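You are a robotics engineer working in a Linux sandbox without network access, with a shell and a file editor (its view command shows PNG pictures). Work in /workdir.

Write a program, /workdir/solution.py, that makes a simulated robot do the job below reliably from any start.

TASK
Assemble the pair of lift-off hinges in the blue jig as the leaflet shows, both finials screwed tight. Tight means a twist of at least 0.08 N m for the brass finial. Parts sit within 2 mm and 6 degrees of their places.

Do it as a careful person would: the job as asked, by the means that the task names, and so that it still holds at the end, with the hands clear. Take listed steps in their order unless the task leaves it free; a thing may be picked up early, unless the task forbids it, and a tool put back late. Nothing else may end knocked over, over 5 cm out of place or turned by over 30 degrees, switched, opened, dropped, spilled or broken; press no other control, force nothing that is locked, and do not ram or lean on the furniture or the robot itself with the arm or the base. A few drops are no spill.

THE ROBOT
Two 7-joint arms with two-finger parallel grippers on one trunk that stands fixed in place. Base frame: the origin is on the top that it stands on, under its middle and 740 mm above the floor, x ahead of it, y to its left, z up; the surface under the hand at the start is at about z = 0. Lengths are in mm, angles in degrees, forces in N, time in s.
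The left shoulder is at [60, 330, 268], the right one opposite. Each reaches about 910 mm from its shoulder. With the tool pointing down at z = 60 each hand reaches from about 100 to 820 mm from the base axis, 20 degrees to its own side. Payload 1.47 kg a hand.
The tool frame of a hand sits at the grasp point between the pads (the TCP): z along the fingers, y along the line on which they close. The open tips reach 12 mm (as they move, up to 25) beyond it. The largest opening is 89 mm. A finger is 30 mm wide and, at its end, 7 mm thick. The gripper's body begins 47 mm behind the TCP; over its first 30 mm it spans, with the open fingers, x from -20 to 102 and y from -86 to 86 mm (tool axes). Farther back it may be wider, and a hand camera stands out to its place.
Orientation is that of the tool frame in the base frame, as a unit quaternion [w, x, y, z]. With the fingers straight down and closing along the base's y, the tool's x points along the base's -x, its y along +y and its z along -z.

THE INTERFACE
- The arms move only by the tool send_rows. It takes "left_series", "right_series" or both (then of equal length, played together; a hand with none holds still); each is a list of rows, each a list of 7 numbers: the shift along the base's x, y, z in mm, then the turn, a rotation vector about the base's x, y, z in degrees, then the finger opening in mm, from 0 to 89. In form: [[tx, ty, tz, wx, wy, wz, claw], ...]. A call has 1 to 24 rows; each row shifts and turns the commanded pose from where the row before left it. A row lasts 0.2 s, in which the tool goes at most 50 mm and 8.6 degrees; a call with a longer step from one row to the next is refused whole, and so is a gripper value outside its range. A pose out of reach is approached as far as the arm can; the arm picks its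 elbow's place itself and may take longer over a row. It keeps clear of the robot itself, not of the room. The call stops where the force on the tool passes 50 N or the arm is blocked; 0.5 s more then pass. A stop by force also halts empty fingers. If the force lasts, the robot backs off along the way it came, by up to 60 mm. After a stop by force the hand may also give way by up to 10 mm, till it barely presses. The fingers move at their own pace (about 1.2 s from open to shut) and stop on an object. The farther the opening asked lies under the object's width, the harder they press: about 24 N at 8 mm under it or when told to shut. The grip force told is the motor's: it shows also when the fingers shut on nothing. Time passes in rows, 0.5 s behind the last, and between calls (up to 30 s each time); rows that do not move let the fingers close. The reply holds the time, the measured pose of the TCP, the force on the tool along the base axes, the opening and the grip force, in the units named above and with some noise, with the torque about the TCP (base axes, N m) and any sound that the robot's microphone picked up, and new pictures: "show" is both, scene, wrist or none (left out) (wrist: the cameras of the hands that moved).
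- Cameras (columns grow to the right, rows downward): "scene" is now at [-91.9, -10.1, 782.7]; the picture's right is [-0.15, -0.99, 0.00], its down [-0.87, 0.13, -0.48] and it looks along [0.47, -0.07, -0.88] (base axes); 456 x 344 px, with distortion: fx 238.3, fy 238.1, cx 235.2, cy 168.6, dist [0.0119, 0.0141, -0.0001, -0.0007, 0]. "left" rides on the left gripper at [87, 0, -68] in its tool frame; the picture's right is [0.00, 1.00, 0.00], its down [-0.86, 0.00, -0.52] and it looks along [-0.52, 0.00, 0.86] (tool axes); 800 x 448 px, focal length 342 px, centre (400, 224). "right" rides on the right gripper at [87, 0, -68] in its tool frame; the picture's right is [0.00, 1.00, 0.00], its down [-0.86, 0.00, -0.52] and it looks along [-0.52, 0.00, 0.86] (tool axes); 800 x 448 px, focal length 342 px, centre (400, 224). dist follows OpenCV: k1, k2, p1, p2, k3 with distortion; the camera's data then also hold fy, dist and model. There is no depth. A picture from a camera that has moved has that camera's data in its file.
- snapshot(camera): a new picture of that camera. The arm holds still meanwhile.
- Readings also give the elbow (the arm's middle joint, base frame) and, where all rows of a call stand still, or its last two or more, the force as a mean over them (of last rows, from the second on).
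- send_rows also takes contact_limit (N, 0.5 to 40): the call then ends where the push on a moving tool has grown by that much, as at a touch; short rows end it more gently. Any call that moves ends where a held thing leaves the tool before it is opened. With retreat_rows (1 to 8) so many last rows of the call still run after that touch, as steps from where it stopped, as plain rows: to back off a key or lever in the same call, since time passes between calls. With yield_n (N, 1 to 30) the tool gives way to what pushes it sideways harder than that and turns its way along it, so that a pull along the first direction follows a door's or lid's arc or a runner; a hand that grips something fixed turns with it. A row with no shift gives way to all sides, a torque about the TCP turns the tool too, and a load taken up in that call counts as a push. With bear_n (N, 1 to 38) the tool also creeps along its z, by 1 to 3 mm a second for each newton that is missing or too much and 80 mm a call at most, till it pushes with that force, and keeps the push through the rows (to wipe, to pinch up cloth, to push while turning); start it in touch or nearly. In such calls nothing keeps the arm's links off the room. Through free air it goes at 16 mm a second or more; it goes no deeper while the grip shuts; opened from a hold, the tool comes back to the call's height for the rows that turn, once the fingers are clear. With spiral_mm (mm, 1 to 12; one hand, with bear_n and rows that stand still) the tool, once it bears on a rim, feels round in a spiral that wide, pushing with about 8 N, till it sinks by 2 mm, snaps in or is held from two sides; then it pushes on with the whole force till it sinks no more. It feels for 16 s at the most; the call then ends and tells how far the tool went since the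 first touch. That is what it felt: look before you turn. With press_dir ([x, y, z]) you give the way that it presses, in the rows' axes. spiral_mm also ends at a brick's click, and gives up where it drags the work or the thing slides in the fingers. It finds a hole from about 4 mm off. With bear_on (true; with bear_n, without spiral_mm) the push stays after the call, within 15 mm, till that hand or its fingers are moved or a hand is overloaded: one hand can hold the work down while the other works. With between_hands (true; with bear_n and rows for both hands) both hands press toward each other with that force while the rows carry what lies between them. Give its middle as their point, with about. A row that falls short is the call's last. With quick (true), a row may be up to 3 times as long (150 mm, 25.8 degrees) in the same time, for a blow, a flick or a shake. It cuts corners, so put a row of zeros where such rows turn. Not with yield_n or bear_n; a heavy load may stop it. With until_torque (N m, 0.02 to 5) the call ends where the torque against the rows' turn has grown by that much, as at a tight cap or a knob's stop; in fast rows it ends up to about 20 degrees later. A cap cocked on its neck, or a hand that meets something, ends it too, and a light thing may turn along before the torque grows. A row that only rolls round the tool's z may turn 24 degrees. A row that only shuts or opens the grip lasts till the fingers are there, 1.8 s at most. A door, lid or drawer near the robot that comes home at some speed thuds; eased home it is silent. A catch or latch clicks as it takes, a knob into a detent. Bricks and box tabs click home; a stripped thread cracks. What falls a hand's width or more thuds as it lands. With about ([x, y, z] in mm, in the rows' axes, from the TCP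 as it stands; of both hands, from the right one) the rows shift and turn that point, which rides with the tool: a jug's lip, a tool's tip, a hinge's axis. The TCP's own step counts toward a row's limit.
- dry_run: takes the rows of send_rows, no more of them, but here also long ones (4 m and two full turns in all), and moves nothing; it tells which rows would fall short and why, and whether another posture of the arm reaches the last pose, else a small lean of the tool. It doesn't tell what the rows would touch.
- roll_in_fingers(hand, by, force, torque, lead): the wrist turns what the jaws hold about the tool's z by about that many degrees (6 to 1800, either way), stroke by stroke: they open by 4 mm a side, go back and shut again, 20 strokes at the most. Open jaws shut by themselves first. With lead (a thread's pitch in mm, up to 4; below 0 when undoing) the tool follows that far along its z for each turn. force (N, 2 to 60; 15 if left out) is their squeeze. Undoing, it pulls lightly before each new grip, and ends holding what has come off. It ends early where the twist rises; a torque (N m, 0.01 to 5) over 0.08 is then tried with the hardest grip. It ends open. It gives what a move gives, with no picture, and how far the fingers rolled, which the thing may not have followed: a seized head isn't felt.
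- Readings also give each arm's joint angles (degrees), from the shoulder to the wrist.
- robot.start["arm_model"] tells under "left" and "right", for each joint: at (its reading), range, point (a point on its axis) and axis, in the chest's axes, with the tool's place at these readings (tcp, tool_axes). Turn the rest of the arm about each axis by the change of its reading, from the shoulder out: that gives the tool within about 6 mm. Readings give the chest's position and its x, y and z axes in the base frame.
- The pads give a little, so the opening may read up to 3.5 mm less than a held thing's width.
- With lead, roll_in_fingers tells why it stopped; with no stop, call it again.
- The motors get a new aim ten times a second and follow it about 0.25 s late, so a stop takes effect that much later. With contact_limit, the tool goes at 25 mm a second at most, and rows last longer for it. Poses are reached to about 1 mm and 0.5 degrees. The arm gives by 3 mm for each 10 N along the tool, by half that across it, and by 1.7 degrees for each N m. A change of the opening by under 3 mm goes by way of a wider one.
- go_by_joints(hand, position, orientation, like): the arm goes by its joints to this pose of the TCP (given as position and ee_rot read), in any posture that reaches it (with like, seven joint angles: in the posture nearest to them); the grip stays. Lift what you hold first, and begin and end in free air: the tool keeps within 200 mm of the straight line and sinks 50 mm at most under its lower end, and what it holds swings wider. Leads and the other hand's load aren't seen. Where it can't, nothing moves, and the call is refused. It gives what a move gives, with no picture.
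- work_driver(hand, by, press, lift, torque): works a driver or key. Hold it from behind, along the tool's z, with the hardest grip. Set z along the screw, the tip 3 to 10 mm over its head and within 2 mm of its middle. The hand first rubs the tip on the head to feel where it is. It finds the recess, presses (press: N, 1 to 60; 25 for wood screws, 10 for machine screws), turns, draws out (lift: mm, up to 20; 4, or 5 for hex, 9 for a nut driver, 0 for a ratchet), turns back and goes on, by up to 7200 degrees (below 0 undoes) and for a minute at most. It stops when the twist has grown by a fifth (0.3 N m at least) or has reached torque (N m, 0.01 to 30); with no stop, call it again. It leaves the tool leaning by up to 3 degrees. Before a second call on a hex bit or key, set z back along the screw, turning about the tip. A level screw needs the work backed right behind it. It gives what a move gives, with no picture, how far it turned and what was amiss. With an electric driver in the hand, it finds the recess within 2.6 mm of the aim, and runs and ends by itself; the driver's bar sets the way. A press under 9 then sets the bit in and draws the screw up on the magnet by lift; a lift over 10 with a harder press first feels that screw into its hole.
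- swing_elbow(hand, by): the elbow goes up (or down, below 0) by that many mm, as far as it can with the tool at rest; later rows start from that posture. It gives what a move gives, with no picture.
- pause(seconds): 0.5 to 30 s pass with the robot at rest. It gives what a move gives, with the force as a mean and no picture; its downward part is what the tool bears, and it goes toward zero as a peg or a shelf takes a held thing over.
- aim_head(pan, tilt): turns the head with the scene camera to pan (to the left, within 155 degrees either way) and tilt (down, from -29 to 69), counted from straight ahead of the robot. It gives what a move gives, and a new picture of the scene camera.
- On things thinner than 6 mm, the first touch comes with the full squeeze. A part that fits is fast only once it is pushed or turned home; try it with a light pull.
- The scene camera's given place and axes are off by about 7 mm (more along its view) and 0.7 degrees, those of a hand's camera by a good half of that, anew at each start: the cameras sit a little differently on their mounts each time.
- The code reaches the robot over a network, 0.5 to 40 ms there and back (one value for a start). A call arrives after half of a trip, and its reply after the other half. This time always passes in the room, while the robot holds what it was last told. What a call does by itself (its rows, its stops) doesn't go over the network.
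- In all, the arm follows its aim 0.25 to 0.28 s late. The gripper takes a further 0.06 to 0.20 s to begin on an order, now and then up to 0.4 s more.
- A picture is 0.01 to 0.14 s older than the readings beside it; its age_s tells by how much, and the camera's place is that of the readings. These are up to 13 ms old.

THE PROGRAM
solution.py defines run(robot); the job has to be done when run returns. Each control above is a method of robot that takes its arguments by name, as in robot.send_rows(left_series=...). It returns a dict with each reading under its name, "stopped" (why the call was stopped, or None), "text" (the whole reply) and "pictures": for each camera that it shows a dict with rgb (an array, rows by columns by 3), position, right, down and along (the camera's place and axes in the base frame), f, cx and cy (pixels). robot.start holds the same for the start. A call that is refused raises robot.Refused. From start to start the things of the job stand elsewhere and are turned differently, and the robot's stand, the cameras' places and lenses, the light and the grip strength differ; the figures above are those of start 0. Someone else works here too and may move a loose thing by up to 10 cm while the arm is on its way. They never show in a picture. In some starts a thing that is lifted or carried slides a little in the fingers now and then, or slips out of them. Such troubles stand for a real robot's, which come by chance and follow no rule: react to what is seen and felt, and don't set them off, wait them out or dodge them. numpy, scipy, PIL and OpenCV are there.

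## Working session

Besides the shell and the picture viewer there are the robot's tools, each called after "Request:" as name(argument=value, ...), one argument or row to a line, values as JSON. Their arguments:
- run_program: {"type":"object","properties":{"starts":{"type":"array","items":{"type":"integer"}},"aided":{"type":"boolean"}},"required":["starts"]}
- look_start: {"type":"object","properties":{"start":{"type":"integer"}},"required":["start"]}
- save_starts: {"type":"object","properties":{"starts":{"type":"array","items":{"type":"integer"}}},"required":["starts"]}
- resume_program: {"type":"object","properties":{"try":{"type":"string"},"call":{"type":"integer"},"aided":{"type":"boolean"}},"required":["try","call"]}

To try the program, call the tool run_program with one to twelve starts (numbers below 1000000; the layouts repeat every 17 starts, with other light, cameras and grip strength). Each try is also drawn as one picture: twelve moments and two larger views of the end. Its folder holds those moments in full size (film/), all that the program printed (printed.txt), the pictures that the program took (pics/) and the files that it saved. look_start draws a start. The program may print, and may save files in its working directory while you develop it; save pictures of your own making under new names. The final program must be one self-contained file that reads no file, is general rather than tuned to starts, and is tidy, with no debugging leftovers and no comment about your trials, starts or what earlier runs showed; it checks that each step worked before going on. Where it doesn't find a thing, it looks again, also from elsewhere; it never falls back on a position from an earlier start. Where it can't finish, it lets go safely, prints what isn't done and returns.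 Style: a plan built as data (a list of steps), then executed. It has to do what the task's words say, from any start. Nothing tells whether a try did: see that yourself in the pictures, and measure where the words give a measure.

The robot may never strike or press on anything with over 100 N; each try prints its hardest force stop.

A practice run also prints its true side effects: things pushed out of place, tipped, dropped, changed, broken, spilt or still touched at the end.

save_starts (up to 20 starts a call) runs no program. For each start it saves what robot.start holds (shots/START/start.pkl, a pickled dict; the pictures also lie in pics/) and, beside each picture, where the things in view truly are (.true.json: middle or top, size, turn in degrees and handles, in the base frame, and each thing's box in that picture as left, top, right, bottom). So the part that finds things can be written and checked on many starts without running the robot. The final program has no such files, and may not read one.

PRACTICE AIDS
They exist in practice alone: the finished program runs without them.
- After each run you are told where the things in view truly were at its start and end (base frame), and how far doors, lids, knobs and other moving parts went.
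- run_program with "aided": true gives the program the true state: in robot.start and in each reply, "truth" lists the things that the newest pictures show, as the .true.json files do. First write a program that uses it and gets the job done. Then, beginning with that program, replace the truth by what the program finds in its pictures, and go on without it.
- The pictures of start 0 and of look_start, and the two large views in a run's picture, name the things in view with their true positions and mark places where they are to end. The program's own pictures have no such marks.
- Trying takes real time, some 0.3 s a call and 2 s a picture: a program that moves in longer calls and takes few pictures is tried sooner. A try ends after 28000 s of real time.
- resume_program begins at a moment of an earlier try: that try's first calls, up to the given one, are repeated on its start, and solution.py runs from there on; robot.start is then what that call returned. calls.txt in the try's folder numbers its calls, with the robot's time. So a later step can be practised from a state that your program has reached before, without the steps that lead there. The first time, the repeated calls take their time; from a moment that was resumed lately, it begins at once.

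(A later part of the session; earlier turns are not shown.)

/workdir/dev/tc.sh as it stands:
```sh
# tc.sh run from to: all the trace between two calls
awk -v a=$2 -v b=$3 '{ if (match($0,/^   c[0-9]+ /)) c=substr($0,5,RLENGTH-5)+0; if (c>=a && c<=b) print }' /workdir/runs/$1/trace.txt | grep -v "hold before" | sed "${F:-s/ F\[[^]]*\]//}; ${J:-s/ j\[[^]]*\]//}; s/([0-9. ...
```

Request:
run_program(
  starts=[41,55,57,58,60,61,62,63,64,65,66,67],
  aided=true,
)

```text
start 41: the program ran to its end; ended at 913 s after 507 calls; force stops 0; side effects: none; picture: runs/030_start41/film.png
truly, at the start (base frame, mm): frame leaf middle [350.0, 319.0, 58.0], turned 90.0 degrees; door leaf middle [397.0, 212.0, 9.0], turned -154.0 degrees; frame leaf middle [350.0, -159.0, 58.0], turned -90.0 degrees; door leaf middle [234.0, -273.0, 5.0], turned 83.0 degrees; brass finial middle [382.0, 471.0, 13.0], turned -127.0 degrees; leaflet middle [531.0, 178.0, 133.0], turned -81.0 degrees; grooved roller middle [310.0, 610.0, 9.0], turned -90.0 degrees; black bridge plate middle [400.0, 670.0, 21.0], turned -90.0 degrees; grooved roller middle [310.0, 680.0, 9.0], turned -90.0 degrees; grooved roller middle [310.0, 750.0, 9.0], turned -90.0 degrees
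truly, at the end (base frame, mm): frame leaf middle [330.0, 167.0, 60.0], turned 90.0 degrees; door leaf middle [330.0, 131.0, 60.0], turned -89.0 degrees; frame leaf middle [330.0, -7.0, 60.0], turned -90.0 degrees; brass bearing ring middle [330.0, 14.0, 60.0], turned 136.0 degrees; door leaf middle [330.0, 29.0, 60.0], turned 91.0 degrees; brass finial middle [330.0, 13.0, 118.0], turned -71.0 degrees; grooved roller middle [310.0, 610.0, 9.0], turned -90.0 degrees; grooved roller middle [242.0, 645.0, 9.0], turned -90.0 degrees; grooved roller middle [310.0, 680.0, 9.0], turned -90.0 degrees; black bridge plate middle [400.0, 670.0, 21.0], turned -90.0 degrees; guide pillar middle [185.0, -620.0, 54.0], turned -90.0 degrees; grooved roller middle [242.0, 715.0, 9.0], turned -90.0 degrees; grooved roller middle [310.0, 750.0, 9.0], turned -90.0 degrees; hole punch middle [135.0, -620.0, 29.0], turned -90.0 degrees; guide pillar middle [185.0, -680.0, 54.0], turned -90.0 degrees; black thumb screw middle [83.0, -635.0, 28.0], turned -90.0 degrees
[c362] screw: the right finial has slipped out of the right hand
calls 507 pictures 96 real 1158 cpu 159

start 55: the program ran to its end; ended at 749 s after 483 calls; force stops 0; side effects: none; picture: runs/030_start55/film.png
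truly, at the start (base frame, mm): frame leaf middle [350.0, 319.0, 58.0], turned 90.0 degrees; steel pivot pin middle [245.0, 275.0, 46.0], turned -90.0 degrees; brass bearing ring middle [242.0, 336.0, 27.0], turned -177.0 degrees; door leaf middle [186.0, 260.0, 5.0], turned 30.0 degrees; frame leaf middle [350.0, -159.0, 58.0], turned -90.0 degrees; door leaf middle [425.0, 5.0, 5.0], turned 168.0 degrees; brass finial middle [439.0, -239.0, 13.0], turned 81.0 degrees; leaflet middle [579.0, 33.0, 133.0], turned -91.0 degrees
truly, at the end (base frame, mm): frame leaf middle [330.0, 167.0, 60.0], turned 89.0 degrees; brass bearing ring middle [330.0, 146.0, 60.0], turned 122.0 degrees; door leaf middle [330.0, 130.0, 60.0], turned -89.0 degrees; frame leaf middle [330.0, -7.0, 60.0], turned -90.0 degrees; brass bearing ring middle [330.0, 14.0, 60.0], turned -16.0 degrees; door leaf middle [330.0, 30.0, 60.0], turned 91.0 degrees; brass finial middle [330.0, 146.0, 118.0], turned 116.0 degrees; brass finial middle [330.0, 14.0, 118.0], turned -7.0 degrees; grooved roller middle [310.0, 610.0, 9.0], turned -90.0 degrees; grooved roller middle [242.0, 645.0, 9.0], turned -90.0 degrees; grooved roller middle [310.0, 680.0, 9.0], turned -90.0 degrees; black bridge plate middle [400.0, 670.0, 21.0], turned -90.0 degrees; guide pillar middle [185.0, -620.0, 54.0], turned -90.0 degrees; grooved roller middle [242.0, 715.0, 9.0], turned -90.0 degrees; grooved roller middle [310.0, 750.0, 9.0], turned -90.0 degrees; hole punch middle [135.0, -620.0, 29.0], turned -90.0 degrees
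[c332] seat: no arm finds a way there
[c336] seat: it found no way there; nothing moved
calls 483 pictures 82 real 965 cpu 105

start 57: the program ran to its end; ended at 808 s after 447 calls; force stops 0; side effects: none; picture: runs/030_start57/film.png
truly, at the start (base frame, mm): frame leaf middle [350.0, 119.0, 58.0], turned 90.0 degrees; door leaf middle [304.0, 231.0, 9.0], turned -18.0 degrees; frame leaf middle [350.0, -359.0, 58.0], turned -90.0 degrees; steel pivot pin middle [245.0, -315.0, 46.0], turned -90.0 degrees; door leaf middle [421.0, -478.0, 9.0], turned 79.0 degrees; brass finial middle [405.0, -107.0, 13.0], turned -105.0 degrees; brass finial middle [328.0, -510.0, 13.0], turned -125.0 degrees; leaflet middle [571.0, -81.0, 133.0], turned -96.0 degrees
truly, at the end (base frame, mm): frame leaf middle [330.0, -33.0, 60.0], turned 90.0 degrees; brass bearing ring middle [330.0, -53.0, 60.0], turned -166.0 degrees; door leaf middle [330.0, -69.0, 60.0], turned -90.0 degrees; frame leaf middle [330.0, -207.0, 60.0], turned -90.0 degrees; steel pivot pin middle [330.0, -186.0, 60.0], turned -60.0 degrees; brass bearing ring middle [330.0, -186.0, 60.0], turned -34.0 degrees; door leaf middle [330.0, -170.0, 60.0], turned 91.0 degrees; brass finial middle [330.0, -53.0, 118.0], turned 150.0 degrees; brass finial middle [330.0, -186.0, 118.0], turned -123.0 degrees; grooved roller middle [310.0, 410.0, 9.0], turned -90.0 degrees; grooved roller middle [242.0, 445.0, 9.0], turned -90.0 degrees; grooved roller middle [310.0, 480.0, 9.0], turned -90.0 degrees; black bridge plate middle [400.0, 470.0, 21.0], turned -90.0 degrees; grooved roller middle [242.0, 515.0, 9.0], turned -90.0 degrees; grooved roller middle [310.0, 550.0, 9.0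], turned -90.0 degrees; guide pillar middle [185.0, -820.0, 54.0], turned -90.0 degrees
[c325] screw: the left finial has slipped out of the right hand
calls 447 pictures 86 real 1071 cpu 167

start 58: the program ran to its end; ended at 812 s after 503 calls; force stops 0; side effects: lift finial is still touched; picture: runs/030_start58/film.png
truly, at the start (base frame, mm): frame leaf middle [350.0, 319.0, 58.0], turned 90.0 degrees; door leaf middle [397.0, 212.0, 9.0], turned -154.0 degrees; frame leaf middle [350.0, -159.0, 58.0], turned -90.0 degrees; door leaf middle [234.0, -273.0, 5.0], turned 83.0 degrees; brass finial middle [382.0, 471.0, 13.0], turned -127.0 degrees; leaflet middle [531.0, 178.0, 133.0], turned -81.0 degrees; grooved roller middle [310.0, 610.0, 9.0], turned -90.0 degrees; black bridge plate middle [400.0, 670.0, 21.0], turned -90.0 degrees; grooved roller middle [310.0, 680.0, 9.0], turned -90.0 degrees; grooved roller middle [310.0, 750.0, 9.0], turned -90.0 degrees
truly, at the end (base frame, mm): frame leaf middle [330.0, 167.0, 60.0], turned 90.0 degrees; brass bearing ring middle [330.0, 147.0, 60.0], turned -65.0 degrees; door leaf middle [330.0, 131.0, 60.0], turned -89.0 degrees; frame leaf middle [330.0, -7.0, 60.0], turned -90.0 degrees; brass bearing ring middle [330.0, 13.0, 60.0], turned 137.0 degrees; door leaf middle [331.0, 29.0, 60.0], turned 90.0 degrees; brass finial middle [182.0, 128.0, 44.0], turned -84.0 degrees; leaflet middle [531.0, 178.0, 133.0], turned -81.0 degrees; guide pillar middle [185.0, -620.0, 54.0], turned -90.0 degrees; hole punch middle [135.0, -620.0, 29.0], turned -90.0 degrees; guide pillar middle [185.0, -680.0, 54.0], turned -90.0 degrees; black thumb screw middle [83.0, -635.0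, 28.0], turned -90.0 degrees; hole punch middle [135.0, -670.0, 29.0], turned -90.0 degrees
[c395] screw: the right finial has slipped out of the right hand
[c451] screw: row 9 steps farther than a row can; nothing moved
[c453] screw: row 9 steps farther than a row can; nothing moved
[c455] screw: row 9 steps farther than a row can; nothing moved
[c457] screw: row 9 steps farther than a row can; nothing moved
[c459] screw: row 9 steps farther than a row can; nothing moved
[c461] screw: row 9 steps farther than a row can; nothing moved
[c463] screw: row 9 steps farther than a row can; nothing moved
[c465] screw: row 9 steps farther than a row can; nothing moved
[c467] screw: row 9 steps farther than a row can; nothing moved
[c469] screw: row 9 steps farther than a row can; nothing moved
[c471] screw: row 9 steps farther than a row can; nothing moved
[c473] screw: row 9 steps farther than a row can; nothing moved
[c475] screw: row 9 steps farther than a row can; nothing moved
[c475] Not done: screw right finial, check left finial, check right finial
[c477] leave: row 9 steps farther than a row can; nothing moved
[c479] leave: row 9 steps farther than a row can; nothing moved
[c481] leave: row 9 steps farther than a row can; nothing moved
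[c483] leave: row 9 steps farther than a row can; nothing moved
[c485] leave: row 9 steps farther than a row can; nothing moved
[c487] leave: row 9 steps farther than a row can; nothing moved
[c489] leave: row 9 steps farther than a row can; nothing moved
[c491] leave: row 9 steps farther than a row can; nothing moved
[c493] leave: row 9 steps farther than a row can; nothing moved
[c495] leave: row 9 steps farther than a row can; nothing moved
[c497] leave: row 9 steps farther than a row can; nothing moved
[c499] leave: row 9 steps farther than a row can; nothing moved
[c501] leave: row 9 steps farther than a row can; nothing moved
[c503] leave: row 9 steps farther than a row can; nothing moved
calls 503 pictures 82 real 1076 cpu 179

start 60: the program ran to its end; ended at 850 s after 490 calls; force stops 0; side effects: none; picture: runs/030_start60/film.png
truly, at the start (base frame, mm): frame leaf middle [350.0, 219.0, 58.0], turned 90.0 degrees; steel pivot pin middle [245.0, 175.0, 46.0], turned -90.0 degrees; door leaf middle [269.0, 82.0, 9.0], turned 24.0 degrees; frame leaf middle [350.0, -259.0, 58.0], turned -90.0 degrees; steel pivot pin middle [245.0, -215.0, 46.0], turned -90.0 degrees; door leaf middle [393.0, -59.0, 9.0], turned 45.0 degrees; brass finial middle [169.0, 18.0, 13.0], turned 176.0 degrees; brass finial middle [339.0, -417.0, 13.0], turned 50.0 degrees; leaflet middle [595.0, -96.0, 133.0], turned -91.0 degrees
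truly, at the end (base frame, mm): frame leaf middle [330.0, 67.0, 60.0], turned 90.0 degrees; brass bearing ring middle [330.0, 46.0, 60.0], turned -152.0 degrees; door leaf middle [330.0, 30.0, 60.0], turned -89.0 degrees; frame leaf middle [330.0, -107.0, 60.0], turned -90.0 degrees; brass bearing ring middle [330.0, -86.0, 60.0], turned 165.0 degrees; door leaf middle [330.0, -70.0, 60.0], turned 90.0 degrees; brass finial middle [330.0, 46.0, 118.0], turned -45.0 degrees; brass finial middle [331.0, -86.0, 118.0], turned 37.0 degrees; grooved roller middle [310.0, 510.0, 9.0], turned -90.0 degrees; grooved roller middle [242.0, 545.0, 9.0], turned -90.0 degrees; grooved roller middle [310.0, 580.0, 9.0], turned -90.0 degrees; black bridge plate middle [400.0, 570.0, 21.0], turned -90.0 degrees; grooved roller middle [242.0, 615.0, 9.0], turned -90.0 degrees; guide pillar middle [185.0, -720.0, 54.0], turned -90.0 degrees; grooved roller middle [310.0, 650.0, 9.0], turned -90.0 degrees; hole punch middle [135.0, -720.0, 29.0], turned -90.0 degrees
[c56] make_room: the left door leaf has slipped out of the right hand
[c80] make_room: the right door leaf has slipped out of the right hand
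[c296] seat: the left door leaf does not enter
[c326] seat: the right door leaf has slipped out of the left hand
calls 490 pictures 88 real 1014 cpu 111

start 61: the program ran to its end; ended at 1061 s after 592 calls; force stops 0; side effects: none; picture: runs/030_start61/film.png
truly, at the start (base frame, mm): frame leaf middle [300.0, 269.0, 58.0], turned 90.0 degrees; steel pivot pin middle [195.0, 225.0, 46.0], turned -90.0 degrees; door leaf middle [109.0, 138.0, 5.0], turned -6.0 degrees; frame leaf middle [300.0, -209.0, 58.0], turned -90.0 degrees; door leaf middle [216.0, 15.0, 5.0], turned 170.0 degrees; brass finial middle [305.0, -359.0, 8.0], turned 52.0 degrees; leaflet middle [536.0, 94.0, 133.0], turned -90.0 degrees; grooved roller middle [260.0, 560.0, 9.0], turned -90.0 degrees; black bridge plate middle [350.0, 620.0, 21.0], turned -90.0 degrees
truly, at the end (base frame, mm): frame leaf middle [280.0, 117.0, 60.0], turned 90.0 degrees; brass bearing ring middle [280.0, 96.0, 60.0], turned -14.0 degrees; door leaf middle [280.0, 80.0, 60.0], turned -90.0 degrees; frame leaf middle [280.0, -57.0, 60.0], turned -91.0 degrees; brass bearing ring middle [280.0, -36.0, 60.0], turned 5.0 degrees; door leaf middle [280.0, -20.0, 60.0], turned 91.0 degrees; brass finial middle [280.0, 96.0, 118.0], turned 127.0 degrees; brass finial middle [280.0, -36.0, 118.0], turned -175.0 degrees; grooved roller middle [260.0, 560.0, 9.0], turned -90.0 degrees; black bridge plate middle [350.0, 620.0, 21.0], turned -90.0 degrees; grooved roller middle [192.0, 595.0, 9.0], turned -90.0 degrees; grooved roller middle [260.0, 630.0, 9.0], turned -90.0 degrees; grooved roller middle [192.0, 665.0, 9.0], turned -90.0 degrees; grooved roller middle [260.0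, 700.0, 9.0], turned -90.0 degrees; guide pillar middle [135.0, -670.0, 54.0], turned -90.0 degrees; hole punch middle [85.0, -670.0, 29.0], turned -90.0 degrees
[c115] make_room: the fingers did not shut on the right door leaf as they should
[c364] seat: the right door leaf has slipped out of the right hand
[c388] seat: the right door leaf has slipped out of the right hand
[c445] seat: the right door leaf has slipped out of the right hand
calls 592 pictures 111 real 1216 cpu 172

start 62: the program ran to its end; ended at 674 s after 413 calls; force stops 0; side effects: none; picture: runs/030_start62/film.png
truly, at the start (base frame, mm): frame leaf middle [350.0, 69.0, 58.0], turned 90.0 degrees; door leaf middle [419.0, 8.0, 7.0], turned -156.0 degrees; frame leaf middle [350.0, -409.0, 58.0], turned -90.0 degrees; steel pivot pin middle [245.0, -365.0, 46.0], turned -90.0 degrees; brass bearing ring middle [249.0, -412.0, 27.0], turned -93.0 degrees; door leaf middle [81.0, -449.0, 5.0], turned 67.0 degrees; brass finial middle [164.0, 158.0, 13.0], turned 28.0 degrees; brass finial middle [249.0, -282.0, 13.0], turned 149.0 degrees; guide pillar middle [185.0, -870.0, 54.0], turned -90.0 degrees; hole punch middle [135.0, -870.0, 29.0], turned -90.0 degrees; black thumb screw middle [83.0, -885.0, 28.0], turned -90.0 degrees; guide pillar middle [185.0, -930.0, 54.0], turned -90.0 degrees; hole punch middle [135.0, -920.0, 29.0], turned -90.0 degrees; hole punch middle [135.0, -970.0, 29.0], turned -90.0 degrees; leaflet middle [573.0, -288.0, 133.0], turned -93.0 degrees; grooved roller middle [310.0, 360.0, 9.0], turned -90.0 degrees
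truly, at the end (base frame, mm): frame leaf middle [330.0, -83.0, 60.0], turned 90.0 degrees; brass bearing ring middle [330.0, -104.0, 60.0], turned -156.0 degrees; door leaf middle [330.0, -120.0, 60.0], turned -89.0 degrees; frame leaf middle [330.0, -257.0, 60.0], turned -90.0 degrees; steel pivot pin middle [330.0, -236.0, 60.0], turned -60.0 degrees; brass bearing ring middle [330.0, -236.0, 60.0], turned -46.0 degrees; door leaf middle [330.0, -220.0, 60.0], turned 91.0 degrees; brass finial middle [330.0, -104.0, 118.0], turned -116.0 degrees; brass finial middle [330.0, -236.0, 118.0], turned -15.0 degrees; grooved roller middle [310.0, 360.0, 9.0], turned -90.0 degrees; grooved roller middle [310.0, 430.0, 9.0], turned -90.0 degrees; black bridge plate middle [400.0, 420.0, 21.0], turned -90.0 degrees; grooved roller middle [310.0, 500.0, 9.0], turned -90.0 degrees; brass thumb nut middle [225.0, 640.0, 9.0], turned -90.0 degrees; leaflet middle [573.0, -288.0, 133.0], turned -93.0 degrees
[c290] seat: no arm finds a way there
calls 413 pictures 73 real 718 cpu 56

start 63: the program ran to its end; ended at 753 s after 424 calls; force stops 0; side effects: none; picture: runs/030_start63/film.png
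truly, at the start (base frame, mm): frame leaf middle [300.0, 269.0, 58.0], turned 90.0 degrees; door leaf middle [177.0, 164.0, 5.0], turned -127.0 degrees; frame leaf middle [300.0, -209.0, 58.0], turned -90.0 degrees; door leaf middle [373.0, -298.0, 7.0], turned -146.0 degrees; leaflet middle [524.0, 87.0, 133.0], turned -83.0 degrees; black bridge plate middle [350.0, 620.0, 21.0], turned -90.0 degrees
truly, at the end (base frame, mm): frame leaf middle [280.0, 117.0, 60.0], turned 91.0 degrees; brass bearing ring middle [280.0, 96.0, 60.0], turned -164.0 degrees; door leaf middle [280.0, 80.0, 60.0], turned -89.0 degrees; frame leaf middle [280.0, -57.0, 60.0], turned -90.0 degrees; brass bearing ring middle [280.0, -37.0, 60.0], turned 7.0 degrees; door leaf middle [280.0, -21.0, 60.0], turned 91.0 degrees; brass finial middle [280.0, 96.0, 118.0], turned -164.0 degrees; brass finial middle [280.0, -37.0, 118.0], turned -172.0 degrees; grooved roller middle [260.0, 560.0, 9.0], turned -90.0 degrees; black bridge plate middle [350.0, 620.0, 21.0], turned -90.0 degrees; grooved roller middle [192.0, 595.0, 9.0], turned -90.0 degrees; grooved roller middle [260.0, 630.0, 9.0], turned -90.0 degrees; grooved roller middle [192.0, 665.0, 9.0], turned -90.0 degrees; grooved roller middle [260.0, 700.0, 9.0], turned -90.0 degrees; guide pillar middle [135.0, -670.0, 54.0], turned -90.0 degrees; hole punch middle [85.0, -670.0, 29.0], turned -90.0 degrees
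[c203] seat: the left ring does not enter
calls 424 pictures 84 real 797 cpu 61

start 64: the program ran to its end; ended at 831 s after 484 calls; force stops 0; side effects: none; picture: runs/030_start64/film.png
truly, at the start (base frame, mm): frame leaf middle [350.0, 219.0, 58.0], turned 90.0 degrees; steel pivot pin middle [245.0, 175.0, 46.0], turned -90.0 degrees; door leaf middle [179.0, 159.0, 5.0], turned -168.0 degrees; frame leaf middle [350.0, -259.0, 58.0], turned -90.0 degrees; door leaf middle [284.0, -172.0, 10.0], turned -111.0 degrees; brass finial middle [417.0, 135.0, 13.0], turned -82.0 degrees; brass finial middle [414.0, -256.0, 13.0], turned -50.0 degrees; leaflet middle [577.0, 55.0, 133.0], turned -96.0 degrees; grooved roller middle [310.0, 510.0, 9.0], turned -90.0 degrees
truly, at the end (base frame, mm): frame leaf middle [330.0, 67.0, 60.0], turned 91.0 degrees; brass bearing ring middle [330.0, 46.0, 60.0], turned -171.0 degrees; door leaf middle [330.0, 30.0, 60.0], turned -89.0 degrees; frame leaf middle [330.0, -107.0, 60.0], turned -90.0 degrees; brass bearing ring middle [330.0, -86.0, 60.0], turned -68.0 degrees; door leaf middle [330.0, -70.0, 60.0], turned 91.0 degrees; brass finial middle [330.0, 46.0, 118.0], turned 69.0 degrees; brass finial middle [330.0, -86.0, 118.0], turned -147.0 degrees; grooved roller middle [310.0, 510.0, 9.0], turned -90.0 degrees; grooved roller middle [242.0, 545.0, 9.0], turned -90.0 degrees; grooved roller middle [310.0, 580.0, 9.0], turned -90.0 degrees; black bridge plate middle [400.0, 570.0, 21.0], turned -90.0 degrees; grooved roller middle [242.0, 615.0, 9.0], turned -90.0 degrees; guide pillar middle [185.0, -720.0, 54.0], turned -90.0 degrees; grooved roller middle [310.0, 650.0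, 9.0], turned -90.0 degrees; hole punch middle [135.0, -720.0, 29.0], turned -90.0 degrees
[c85] seat: the left frame leaf has slipped out of the left hand
[c196] seat: the right pin does not enter
calls 484 pictures 97 real 1039 cpu 114

start 65: the program ran to its end; ended at 737 s after 418 calls; force stops 0; side effects: none; picture: runs/030_start65/film.png
truly, at the start (base frame, mm): frame leaf middle [300.0, 169.0, 58.0], turned 90.0 degrees; door leaf middle [360.0, 171.0, 5.0], turned 6.0 degrees; frame leaf middle [300.0, -309.0, 58.0], turned -90.0 degrees; door leaf middle [354.0, -468.0, 9.0], turned -131.0 degrees; brass finial middle [247.0, -91.0, 23.0], turned 115.0 degrees; leaflet middle [479.0, -166.0, 133.0], turned -94.0 degrees
truly, at the end (base frame, mm): frame leaf middle [280.0, 16.0, 60.0], turned 90.0 degrees; brass bearing ring middle [280.0, -4.0, 60.0], turned 173.0 degrees; door leaf middle [280.0, -20.0, 60.0], turned -89.0 degrees; frame leaf middle [280.0, -157.0, 60.0], turned -90.0 degrees; steel pivot pin middle [280.0, -137.0, 60.0], turned -34.0 degrees; brass bearing ring middle [280.0, -137.0, 60.0], turned 35.0 degrees; door leaf middle [280.0, -121.0, 60.0], turned 91.0 degrees; brass finial middle [280.0, -137.0, 118.0], turned -109.0 degrees; brass finial middle [280.0, -4.0, 118.0], turned 152.0 degrees; grooved roller middle [260.0, 460.0, 9.0], turned -90.0 degrees; black bridge plate middle [350.0, 520.0, 21.0], turned -90.0 degrees; grooved roller middle [260.0, 530.0, 9.0], turned -90.0 degrees; grooved roller middle [260.0, 600.0, 9.0], turned -90.0 degrees; guide pillar middle [135.0, -770.0, 54.0], turned -90.0 degrees; hole punch middle [85.0, -770.0, 29.0], turned -90.0 degrees; guide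 pillar middle [135.0, -830.0, 54.0], turned -90.0 degrees
calls 418 pictures 84 real 772 cpu 65

start 66: the program ran to its end; ended at 702 s after 394 calls; force stops 0; side effects: none; picture: runs/030_start66/film.png
truly, at the start (base frame, mm): frame leaf middle [350.0, 269.0, 58.0], turned 90.0 degrees; steel pivot pin middle [245.0, 225.0, 46.0], turned -90.0 degrees; door leaf middle [453.0, 381.0, 5.0], turned -110.0 degrees; frame leaf middle [350.0, -209.0, 58.0], turned -90.0 degrees; steel pivot pin middle [245.0, -165.0, 46.0], turned -90.0 degrees; door leaf middle [215.0, -323.0, 5.0], turned -52.0 degrees; brass finial middle [440.0, 131.0, 13.0], turned -67.0 degrees; brass finial middle [254.0, -49.0, 13.0], turned 53.0 degrees; leaflet middle [595.0, 1.0, 133.0], turned -92.0 degrees; grooved roller middle [310.0, 560.0, 9.0], turned -90.0 degrees; black bridge plate middle [400.0, 620.0, 21.0], turned -90.0 degrees
truly, at the end (base frame, mm): frame leaf middle [330.0, 117.0, 60.0], turned 90.0 degrees; brass bearing ring middle [330.0, 96.0, 60.0], turned -89.0 degrees; door leaf middle [330.0, 80.0, 60.0], turned -89.0 degrees; frame leaf middle [330.0, -57.0, 60.0], turned -89.0 degrees; brass bearing ring middle [330.0, -36.0, 60.0], turned 26.0 degrees; door leaf middle [330.0, -20.0, 60.0], turned 91.0 degrees; brass finial middle [330.0, 96.0, 118.0], turned 87.0 degrees; brass finial middle [330.0, -36.0, 118.0], turned -126.0 degrees; grooved roller middle [310.0, 560.0, 9.0], turned -90.0 degrees; grooved roller middle [242.0, 595.0, 9.0], turned -90.0 degrees; grooved roller middle [310.0, 630.0, 9.0], turned -90.0 degrees; black bridge plate middle [400.0, 620.0, 21.0], turned -90.0 degrees; grooved roller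 middle [242.0, 665.0, 9.0], turned -90.0 degrees; grooved roller middle [310.0, 700.0, 9.0], turned -90.0 degrees; guide pillar middle [185.0, -670.0, 54.0], turned -90.0 degrees; hole punch middle [135.0, -670.0, 29.0], turned -90.0 degrees
[c248] seat: the right door leaf has slipped out of the right hand
calls 394 pictures 77 real 737 cpu 55

start 67: the program ran to its end; ended at 1306 s after 968 calls; force stops 0; side effects: none; picture: runs/030_start67/film.png
truly, at the start (base frame, mm): frame leaf middle [350.0, 219.0, 58.0], turned 90.0 degrees; steel pivot pin middle [245.0, 175.0, 46.0], turned -90.0 degrees; brass bearing ring middle [253.0, 204.0, 27.0], turned -83.0 degrees; door leaf middle [438.0, 327.0, 5.0], turned 118.0 degrees; frame leaf middle [350.0, -259.0, 58.0], turned -90.0 degrees; door leaf middle [366.0, -411.0, 9.0], turned 111.0 degrees; brass finial middle [243.0, 326.0, 13.0], turned 165.0 degrees; brass finial middle [387.0, -284.0, 13.0], turned 10.0 degrees; leaflet middle [568.0, -121.0, 133.0], turned -91.0 degrees
truly, at the end (base frame, mm): frame leaf middle [330.0, 67.0, 60.0], turned 91.0 degrees; brass bearing ring middle [330.0, 46.0, 60.0], turned -142.0 degrees; door leaf middle [330.0, 30.0, 60.0], turned -89.0 degrees; frame leaf middle [330.0, -107.0, 60.0], turned -90.0 degrees; brass bearing ring middle [330.0, -86.0, 60.0], turned -56.0 degrees; door leaf middle [330.0, -71.0, 60.0], turned 91.0 degrees; brass finial middle [330.0, 46.0, 118.0], turned -82.0 degrees; brass finial middle [330.0, -87.0, 118.0], turned -79.0 degrees; grooved roller middle [310.0, 510.0, 9.0], turned -90.0 degrees; grooved roller middle [242.0, 545.0, 9.0], turned -90.0 degrees; grooved roller middle [310.0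, 580.0, 9.0], turned -90.0 degrees; black bridge plate middle [400.0, 570.0, 21.0], turned -90.0 degrees; grooved roller middle [242.0, 615.0, 9.0], turned -90.0 degrees; guide pillar middle [185.0, -720.0, 54.0], turned -90.0 degrees; grooved roller middle [310.0, 650.0, 9.0], turned -90.0 degrees; hole punch middle [135.0, -720.0, 29.0], turned -90.0 degrees
[c53] make_room: the right door leaf has slipped out of the right hand
[c386] screw: the left finial is not where it was
[c609] screw: no arm finds a way there
[c807] screw: the left finial has slipped out of the left hand
calls 968 pictures 128 real 1477 cpu 246
```

```bash
cd /workdir; W=170 sh dev/tc.sh 030_start58 438 453 | grep -v "view [0-9]*$"; echo ---55; W=170 sh dev/tc.sh 030_start55 300 340 | grep -v "view [0-9]*$" | awk '/dry:/{n++; if(n>4) next} {print}'
```

```text
judge [79, 80, 78] finial mid [181.4 129.1 8.8] tilt 89.6 az -175 sup 0.79 merit 0.74 moved [ 0.8 -0.7 0.7]
spot [182. 130. 9.] [79, 80, 78] finial mid [181.4 129.2 8.3] tilt 90.0 az -174 sup 0.74 merit 0.70
recognise True finial mid [181.4 129.1 8.8] tilt 89.6 az -175 | true [182, 129, 8] yaw -85.0 tilt 90 
- take
c440 l n1 p[176.8 129.9 100.5] y30 l15 e[-1.4 1.4 0.5] w33.9 
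c442 l n36 p[163.5 128.1 73.5] y185 l60 e[0.8 0.7 1.4] w33.9 
approach left use 2 cost 1.2 open 34 stroke None room 5.2 
judge [81] finial mid [181.2 128.9 8.8] tilt 89.6 az -175 sup 0.78 merit 0.76 moved [-0.1 -0.2 0. ]
c444 l n6 p[161.5 129.1 45.2] y185 l59 e[-1. 1.9 0.1] w33.9 7 
c445 l n3 p[162.9 127.1 32.5] y185 l60 e[ 0.4 -0.1 -0.6] w33.9 7 
c446 l n7 p[161.8 126.8 25.6] y185 l60 e[-0.7 -0.4 2.5] w33.9 6 TOUCH 
c447 l n1 p[161.9 126.9 25.6] y185 l60 e[ 0.1 0.1 -0.3] w33.9 
clasp left use 2 cost 1.23 hold [ 0.3 0. 36.9] r[-110.4 -110.4 29.6]
c448 l n1 p[162.6 127. 25.8] y185 l60 e[ 0.8 0.2 -0.1] w16.8 
c449 l n7 p[162.5 126.8 60.9] y185 l59 e[ 0.7 0. -0. ] w16.8 20 
- set_down
c451 l n30 p[162.5 126.8 60.9] y185 l59 e[-19.2 14.2 -31.2] w16.8 
!! screw: row 9 steps farther than a row can; nothing moved
- set_down
c453 l n30 p[162.5 126.8 60.9] y185 l59 e[-19.2 14.2 -31.2] w16.8 
!! screw: row 9 steps farther than a row can; nothing moved
- set_down
---55
c333 l n4 p[409.2 -18.3 153.5] y78 l0 e[-4.2 0.2 0.7] w31.3 
c335 l n17 p[280.2 508.3 317.7] y90 l0 e[ 0.2 -1.5 -2.3] w31.3 
unwind left from [280. 508. 318.] [-129.9, 76, 138.6, 130.4, -44.4, 113.1, -73.5]
!! seat: it found no way there; nothing moved
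- hand_over
c339 l n23 p[316.5 23.5 219.2] y250 l44 e[-1.2 -1.8 -2.7] w31.3 
c340 r n1 p[ 279.1 -381.1 319.5] y90 l0 e[-0.9 -1.1 -0.5] w24.1 
```

```bash
cd /workdir && for r in 55 62 67; do echo "--- $r"; n=$(grep -n "no arm finds" runs/030_start$r/trace.txt | head -1 | cut -d: -f1); head -$n runs/030_start$r/trace.txt | grep -v "dry:\|view [0-9]*$" | tail -6 | sed 's/ F\[[^]]*\]//; s/  */ /g' | cut -c1-170; head -$n runs/030_start$r/trace.txt | tail -150 | grep "dry:" | sed 's/row [0-9]*: //; s/short by.*//' | sort | uniq -c | sort -rn | head -4;  tail -n +$n runs/030_start$r/trace.txt | grep -v "dry:\|view [0-9]*$\|judge\|spot" | head -14 | sed 's/ F\[[^]]*\]//; s/  */ /g' | cut -c1-150; done
```

```text
--- 55
 c270 l t367.3 n1 p[413.2 -17.8 25. ] y78 l0 e[-0.2 0.7 0.6] w44.1 j[-91, -34, 134, 121, 38, 40, -84] 
 clasp left use 1 cost 0.10 hold [ 25. -23.7 14.5] r[-61.8 -73.8 61.7]
 c271 l t368.6 n1 p[413.1 -17.1 24.9] y78 l0 e[-0.3 1.4 0.5] w31.3 j[-91, -34, 134, 121, 38, 40, -84] 
 c272 l t370.6 n7 p[412.3 -18. 60. ] y78 l0 e[-1.1 0.5 0.6] w31.3 j[-87, -30, 129, 121, 33, 44, -80] 20 
- hand_over
!! seat: no arm finds a way there
     59       dry: the arm would meet the other arm; 
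      2       dry: joint 2, 4 at its end; 
!! seat: no arm finds a way there
 c333 l t373.5 n4 p[409.2 -18.3 153.5] y78 l0 e[-4.2 0.2 0.7] w31.3 j[-78, -18, 119, 118, 20, 55, -71] 
 c335 l t377.5 n17 p[280.2 508.3 317.7] y90 l0 e[ 0.2 -1.5 -2.3] w31.3 j[-130, 76, 139, 130, -44, 113, -74] 
 unwind left from [280. 508. 318.] [-129.9, 76.0, 138.6, 130.4, -44.4, 113.1, -73.5]
!! seat: it found no way there; nothing moved
- hand_over
 c339 l t382.8 n23 p[316.5 23.5 219.2] y250 l44 e[-1.2 -1.8 -2.7] w31.3 j[-119, 21, 151, 146, 45, 50, 74] 
 c340 r t384.6 n1 p[ 279.1 -381.1 319.5] y90 l0 e[-0.9 -1.1 -0.5] w24.1 j[25, -57, -22, 141, -18, 94, -78] 
 c342 r t388.9 n19 p[ 271. -105.6 323.1] y211 l45 e[-0.2 -1. 0.1] w24.1 j[6, -70, 14, 162, 55, 67, 31] 
 hold before [ 26.7 -23.7 16.2] r[-61.9 -74. 61.6]
 hold after [ 25.9 -23.5 16.8] r[-61.7 -74.6 62.2] [51, 52] sup 0.75 mid [297.9 -2.5 222.3] tilt 45.5 | true [298.0, -2.0, 222.0] yaw -27.0 tilt 46 (0
 c345 l t390.2 n1 p[316.5 23.7 219.5] y250 l44 e[-1.2 -1.6 -2.4] w31.3 j[-119, 21, 151, 146, 45, 51, 74] 
 c346 r t391.6 n4 p[281. -71.4 289.3] y211 l45 e[-0.5 -0.5 0.1] w24.1 j[8, -65, 24, 164, 65, 58, 29] 
 hold before [ 25.9 -23.5 16.8] r[-61.7 -74.6 62.2]
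--- 62
 c248 r t338.0 n1 p[ 107.1 -450.3 26.6] y202 l15 e[ 0.5 0.7 -0.9] w44.1 j[-13, -66, -71, 181, -69, 81, 10] 
 clasp right use 1 cost 1.75 hold [29.1 23.9 11.6] r[ 52.8 -61.2 -68.8]
 c249 r t339.6 n1 p[ 107.1 -450.5 28. ] y202 l15 e[0.5 0.5 0.5] w31.3 j[-13, -66, -71, 181, -68, 81, 10] 
 c250 r t341.5 n7 p[ 107.1 -449.8 61.6] y202 l15 e[ 0.5 1.2 -0.9] w31.3 j[-15, -74, -59, 180, -57, 89, 7] 20 
- hand_over
!! seat: no arm finds a way there
      1       dry: the arm would meet the other arm; 
!! seat: no arm finds a way there
 c291 r t346.6 n4 p[ 107.2 -450. 155.6] y202 l15 e[ 0.6 1. -0.6] w31.3 j[-7, -81, -39, 169, -36, 105, 8] 
 c293 r t350.6 n17 p[ 281.6 -519.2 319.6] y90 l0 e[ 1.6 0.8 -0.4] w31.3 j[50, -75, -42, 129, -45, 113, -75] 
- hand_over
 c296 r t355.7 n22 p[379.4 -18.6 224.4] y230 l60 e[1.4 2.3 1.2] w31.3 j[68, 17, -54, 117, 62, 96, 42] 
 c297 l t357.3 n1 p[279.1 379.7 318.9] y90 l0 e[-0.9 -0.3 -1.1] w23.3 j[-22, -51, 6, 142, 5, 90, -109] 
 c299 l t359.9 n10 p[290. 89.8 327.8] y49 l45 e[-2. 0.2 -0.3] w23.3 j[10, -72, 25, 162, 53, 53, -125] 
 hold before [29.1 23.9 13.3] r[ 52.8 -61.2 -68.8]
 hold after [28.4 23.8 12.3] r[ 50.5 -60.4 -68.4] [47, 48] sup 0.82 mid [350.7 2.9 225.8] tilt 47.1 | true [351.0, 2.0, 225.0] yaw 47.0 tilt 47 (0.5s)
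 c302 r t361.2 n1 p[379.3 -18.7 224. ] y230 l60 e[1.3 2.2 0.8] w31.3 j[67, 17, -54, 117, 62, 96, 41] 
 c303 l t362.5 n4 p[311.1 62.7 289.9] y50 l46 e[-0.8 -0.6 -0.9] w23.3 j[11, -63, 34, 164, 65, 39, -129] 
 hold before [28.4 23.8 12.3] r[ 50.5 -60.4 -68.4]
 hold after [28.4 23.8 12.2] r[ 50.4 -60.4 -68.3] [49, 50, 48] sup 0.83 mid [350.6 2.7 225.6] tilt 46.6 | true [351.0, 2.0, 225.0] yaw 47.0 tilt 47 (0
 c306 r t364.1 n1 p[379.3 -18.7 224. ] y230 l60 e[1.3 2.2 0.8] w31.3 j[67, 17, -54, 117, 62, 96, 41] 
--- 67
 spot [145. 213. 10.] [74, 75, 76] finial mid [144.9 214.1 8.3] tilt 90.0 az -174 sup 0.72 merit 0.70
 recognise True finial mid [144.9 213.8 8.8] tilt 90.0 az -173 | true [145.0, 214.0, 8.0] yaw 97.0 tilt 90 (1.3s)
- take
 c607 l t664.1 n1 p[114.4 168.8 165.9] y60 l15 e[-1.1 1.6 0.9] w88.8 j[81, -53, 2, 166, -8, 78, -36] 
 c609 l t668.9 n21 p[279.1 411.5 321.8] y90 l0 e[-0.9 2.2 1.8] w88.8 j[47, -68, -33, 137, -32, 105, -65] 
!! screw: no arm finds a way there
     39       dry: joint 1, 7 at its end; 
     38       dry: the arm would meet the other arm; 
     12       dry: the arm would meet the robot's body; 
      2       dry: joint 2, 7 at its end; 
!! screw: no arm finds a way there
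 c611 l t670.8 n6 p[289.1 346.1 281.7] y90 l25 e[-1.2 1.5 1.7] w88.8 j[49, -78, -46, 146, -23, 91, -63] 
 c614 l t673.2 n9 p[333.4 128. 174.9] y50 l12 e[-2. 0.3 -0.1] w88.8 j[96, -43, -61, 145, -28, 62, -73] 
 c617 l t676.4 n13 p[285.1 224.3 169.1] y135 l10 e[-1.3 1.2 -0.9] w88.8 j[50, -61, -30, 170, -27, 60, 0] 
 c620 l t678.6 n8 p[248.3 180.9 279.4] y180 l15 e[-2.3 1.5 -0.6] w88.8 j[46, -60, 2, 156, -10, 75, 49] 
 c623 l t680.6 n7 p[262.2 28.9 259.5] y215 l15 e[-0.5 1.6 -0.5] w88.8 j[35, -23, 26, 133, -5, 69, 96] 
 c626 l t682.9 n8 p[295.9 235.2 189.2] y255 l20 e[-2.5 0.1 -0.8] w88.8 j[20, -38, 16, 156, -10, 67, 112] 
 c629 l t688.1 n23 p[278.2 410.9 318.6] y90 l0 e[-1.8 1.6 -1.4] w88.8 j[57, -75, -35, 137, -36, 111, -57] 
 c630 r t688.9 n1 p[ 280. -450.5 320.2] y90 l0 e[ 0.1 0.4 -0.2] w88.5 j[-5, -48, -15, 139, -11, 88, -105] 
 c632 r t690.6 n6 p[ 290.5 -386. 280.7] y90 l25 e[ 1.2 -0.1 0.7] w88.5 j[0, -45, -26, 144, 6, 86, -108] 
 c635 r t693.0 n9 p[ 333.5 -167.8 173. ] y50 l12 e[-1.5 1.2 -2. ] w88.5 j[26, -24, -2, 149, 12, 58, -113] 
 c638 r t696.3 n13 p[ 287.6 -263.2 169.2] y135 l10 e[ 0.4 1.2 -0.8] w88.5 j[2, -58, 10, 171, 17, 60, -45] 
 c641 r t698.5 n8 p[ 281. -221.2 279. ] y180 l15 e[ 0.2 -0.6 -1. ] w88.5 j[-9, -70, 26, 155, 24, 78, 2] 
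 c644 r t700.5 n7 p[262.3 -67.8 257.3] y215 l15 e[-0.2 0.8 -2.7] w88.5 j[-20, -68, 56, 136, 39, 86, 50] 
```

```bash
cd /workdir && for r in 61 60 66 67 57; do echo "--- $r"; grep -v "dry:\|view [0-9]*$\|judge\|spot\|hold before" runs/030_start$r/trace.txt | awk '/clasp/{c=$0; n=0} /^- /{s=$0} /^   c[0-9]+ [lr]/{p2=p1; p1=$0; n++} /slipped/{print c; print "   ",s, n, p1; print $0}' | sed 's/ F\[[^]]*\]//; s/ j\[[^]]*\]//; s/  */ /g' | cut -c1-210; done
```

```text
--- 61
 clasp right use 1 cost 0.20 hold [33. 23.8 14.9] r[ 62.2 -73.6 -62.2]
 - hand_over 4 c364 r t555.9 n21 p[ 404.2 -138. 185.6] y157 l19 e[ 31.4 -123.2 -40.8] w50.7 
!! seat: the right door leaf has slipped out of the right hand
 clasp right use 3 cost 2.30 hold [ 1.9 -75. 31.4] r[ 0.6 -134.2 -117.6]
 - set_down 5 c388 r t620.9 n14 p[ 440.1 -277.5 42. ] y197 l13 e[0. 0.5 6.8] w67.6 3.5 
!! seat: the right door leaf has slipped out of the right hand
 clasp right use 1 cost 0.28 hold [33. 23.8 16.6] r[ 62.3 -73.5 -62.3]
 - hand_over 4 c445 r t691.6 n22 p[374.3 -25.5 222.6] y223 l42 e[ 1.9 -11.2 -4.9] w50.6 
!! seat: the right door leaf has slipped out of the right hand
--- 60
 clasp right use 1 cost 1.65 hold [ 2.7 -24.1 24.6] r[-82.8 -78.4 63.7]
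 - set_down 4 c56 r t90.6 n13 p[220.5 -25.3 158.7] y114 l13 e[ 9.1 40.7 67.8] w51.1 
!! make_room: the left door leaf has slipped out of the right hand
 clasp right use 3 cost 1.99 hold [-75.4 14.9 5.7] r[-73.1 61.3 -77.6]
 - set_down 4 c80 r t158.5 n21 p[184.7 -71.7 101.6] y105 l4 e[-1.8 0.3 17.6] w67.6 
!! make_room: the right door leaf has slipped out of the right hand
 clasp left use 1 cost 0.30 hold [ 17. -23.7 14.8] r[-62. -73.6 62. ]
 - take 3 c326 l t452.3 n7 p[ 192.7 -165. 57.4] y29 l0 e[ 0. -0.4 -1.9] w51.0 20 
!! seat: the right door leaf has slipped out of the left hand
--- 66
 clasp right use 1 cost 0.20 hold [ 33. -23.8 15.1] r[-62.4 -73.4 62.3]
 - take 3 c248 r t337.1 n7 p[ 231.8 -314.3 34.6] y143 l1 e[ -1.9 4.4 -19.5] w50.3 20 
!! seat: the right door leaf has slipped out of the right hand
--- 67
 clasp right use 1 cost 1.83 hold [ 1.7 -24.1 27.9] r[-82.2 -78.8 63.1]
 - take 3 c53 r t84.9 n7 p[ 322.6 -418.8 68.7] y339 l14 e[-0.6 -0.5 -0.9] w51.3 20 
!! make_room: the right door leaf has slipped out of the right hand
 clasp left use 0 cost 0.00 hold [ 0. 0. 34.] r[ 0. 180. -0.]
 - carry_to_station 4 c807 l t864.0 n8 p[272.2 51.7 168.2] y90 l1 e[-57.7 6. -3.9] w36.8 
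!! screw: the left finial has slipped out of the left hand
--- 57
 clasp right use 0 cost 0.00 hold [ 0. -0. 34.] r[ 0. 180. -0.]
 - carry_to_station 4 c325 r t443.1 n8 p[330.2 -54.8 174.2] y90 l0 e[0.3 0. 0.5] w36.7 
!! screw: the left finial has slipped out of the right hand
```

```bash
cd /workdir && F='s/xx//' W=330 sh dev/tc.sh 030_start61 383 388 | grep -v "view [0-9]*$" | tail -8;  F='s/xx//' W=330 sh dev/tc.sh 030_start61 360 364 | tail -6; F='s/xx//' W=330 sh dev/tc.sh 030_start66 245 248 | tail -5; grep -n "stopped\|left the" runs/030_start61/calls.txt | head -5 | cut -c1-300
```

```text
c383 r n1 p[ 343.2 -110.7 32.4] y197 l11 e[-0.2 0.2 -0.2] F[0.4, -1.2, 0.6] w47.9 
c384 r n7 p[ 343.4 -110.6 67.1] y197 l10 e[ 0. 0.3 -0.5] F[0.8, 0.3, -0.9] w47.9 20 
- set_down
c386 r n10 p[ 438.7 -278.6 89.8] y197 l13 e[-1.4 -0.6 0.6] F[0.4, -0.4, 0] w47.9 
c388 r n1 p[ 440.1 -277.5 42. ] y197 l13 e[ 0.5 -0.1 0.4] F[-0.2, -0.1, -0.2] w67.6 
c388 r n14 p[ 440.1 -277.5 42. ] y197 l13 e[0. 0.5 6.8] F[-0.2, -0.1, -0.2] w67.6 3.5 
!! seat: the right door leaf has slipped out of the right hand
c360 r n7 p[ 425.9 -226.6 59.8] y103 l0 e[-0.1 -0.2 0.4] F[0.2, -0.6, -1] w31.3 20 
- hand_over
c364 r n1 p[ 404.2 -138. 185.6] y157 l19 e[-0.1 0. -0.1] F[0.5, 0.2, -0.1] w50.7 
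c364 r n21 p[ 404.2 -138. 185.6] y157 l19 e[ 31.4 -123.2 -40.8] F[0.5, 0.2, -0.1] w50.7 
!! seat: the right door leaf has slipped out of the right hand
- find right door leaf
c246 r n1 p[ 234.1 -318.2 27.3] y143 l1 e[0.4 0.5 8.2] F[-1.2, 0.6, 1.7] w29.8 
c248 r n1 p[ 231.8 -314.3 34.6] y143 l1 e[-1.8 2.6 2.8] F[-0.7, -0.2, 0.1] w50.3 
c248 r n7 p[ 231.8 -314.3 34.6] y143 l1 e[ -1.9 4.4 -19.5] F[-0.7, -0.2, 0.1] w50.3 20 
!! seat: the right door leaf has slipped out of the right hand
- find right door leaf
```

```bash
cd /workdir && grep -c "^- nudge" runs/0{28,29,30}*/trace.txt | grep -v ":0"; grep -h "^  final" runs/0{28,29,30}*/trace.txt | sed 's/.*final \([a-z]*\) \([a-z ]*\) off \[\([^]]*\)\].*/\2 \3/' | awk '{k=$1; a=$(NF-2); z=$(NF-1); g=$NF; if(a>A[k])A[k]=a; if(z<0)z=-z; if(z>H[k])H[k]=z; if(g>G[k])G[k]=g; n[k]++} END{for(k in n) print k,n[k],"aside",A[k],"z",H[k],"angle",G[k]}'; grep -h "^   roll" runs/030*/trace.txt | sed "s/^   roll [0-9]* //; s/'time': [0-9.]*, //; s/\] *$//; s/\[[-0-9., ]*$//; s/[0-9]\+\(\.[0-9]*\)\?/N/g" | sort | uniq -c; grep -h "^   roll" runs/030*/trace.txt | grep rose | head -3; grep -ho "{'[a-z]*': [^}]*}" runs/0{28,29,30}*/trace.txt | grep -v stopped | sed 's/[0-9]\+\(\.[0-9]*\)\?/N/g' | sort | uniq -c | sort -rn | head -5
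```

```text
runs/028_start37/trace.txt:1
runs/028_start38/trace.txt:1
runs/028_start42/trace.txt:1
runs/028_start46/trace.txt:1
runs/029_start35/trace.txt:1
runs/030_start41/trace.txt:1
runs/030_start55/trace.txt:1
finial 61 aside 1.4 z 1. angle 1.7
ring 61 aside 1.4 z 1.3 angle 0.5
frame 61 aside 1.2 z 1.2 angle 1.5
door 61 aside 1.3 z 1. angle 1.8
     23 {'stopped': 'the twist at the wrist rose to the torque asked for', 'fingers rolled': N, 'strokes': N} 
     23 {'stopped': None, 'fingers rolled': N, 'strokes': N} 
   roll 337 {'stopped': 'the twist at the wrist rose to the torque asked for', 'time': 550.3, 'fingers rolled': 544.0, 'strokes': 6} [328.9, 147.4, 138.3]
   roll 450 {'stopped': 'the twist at the wrist rose to the torque asked for', 'time': 841.0, 'fingers rolled': 530.0, 'strokes': 6} [330.2, 15.2, 139.8]
   roll 390 {'stopped': 'the twist at the wrist rose to the torque asked for', 'time': 539.9, 'fingers rolled': 544.0, 'strokes': 6} [328.2, 146.2, 139.9]
```

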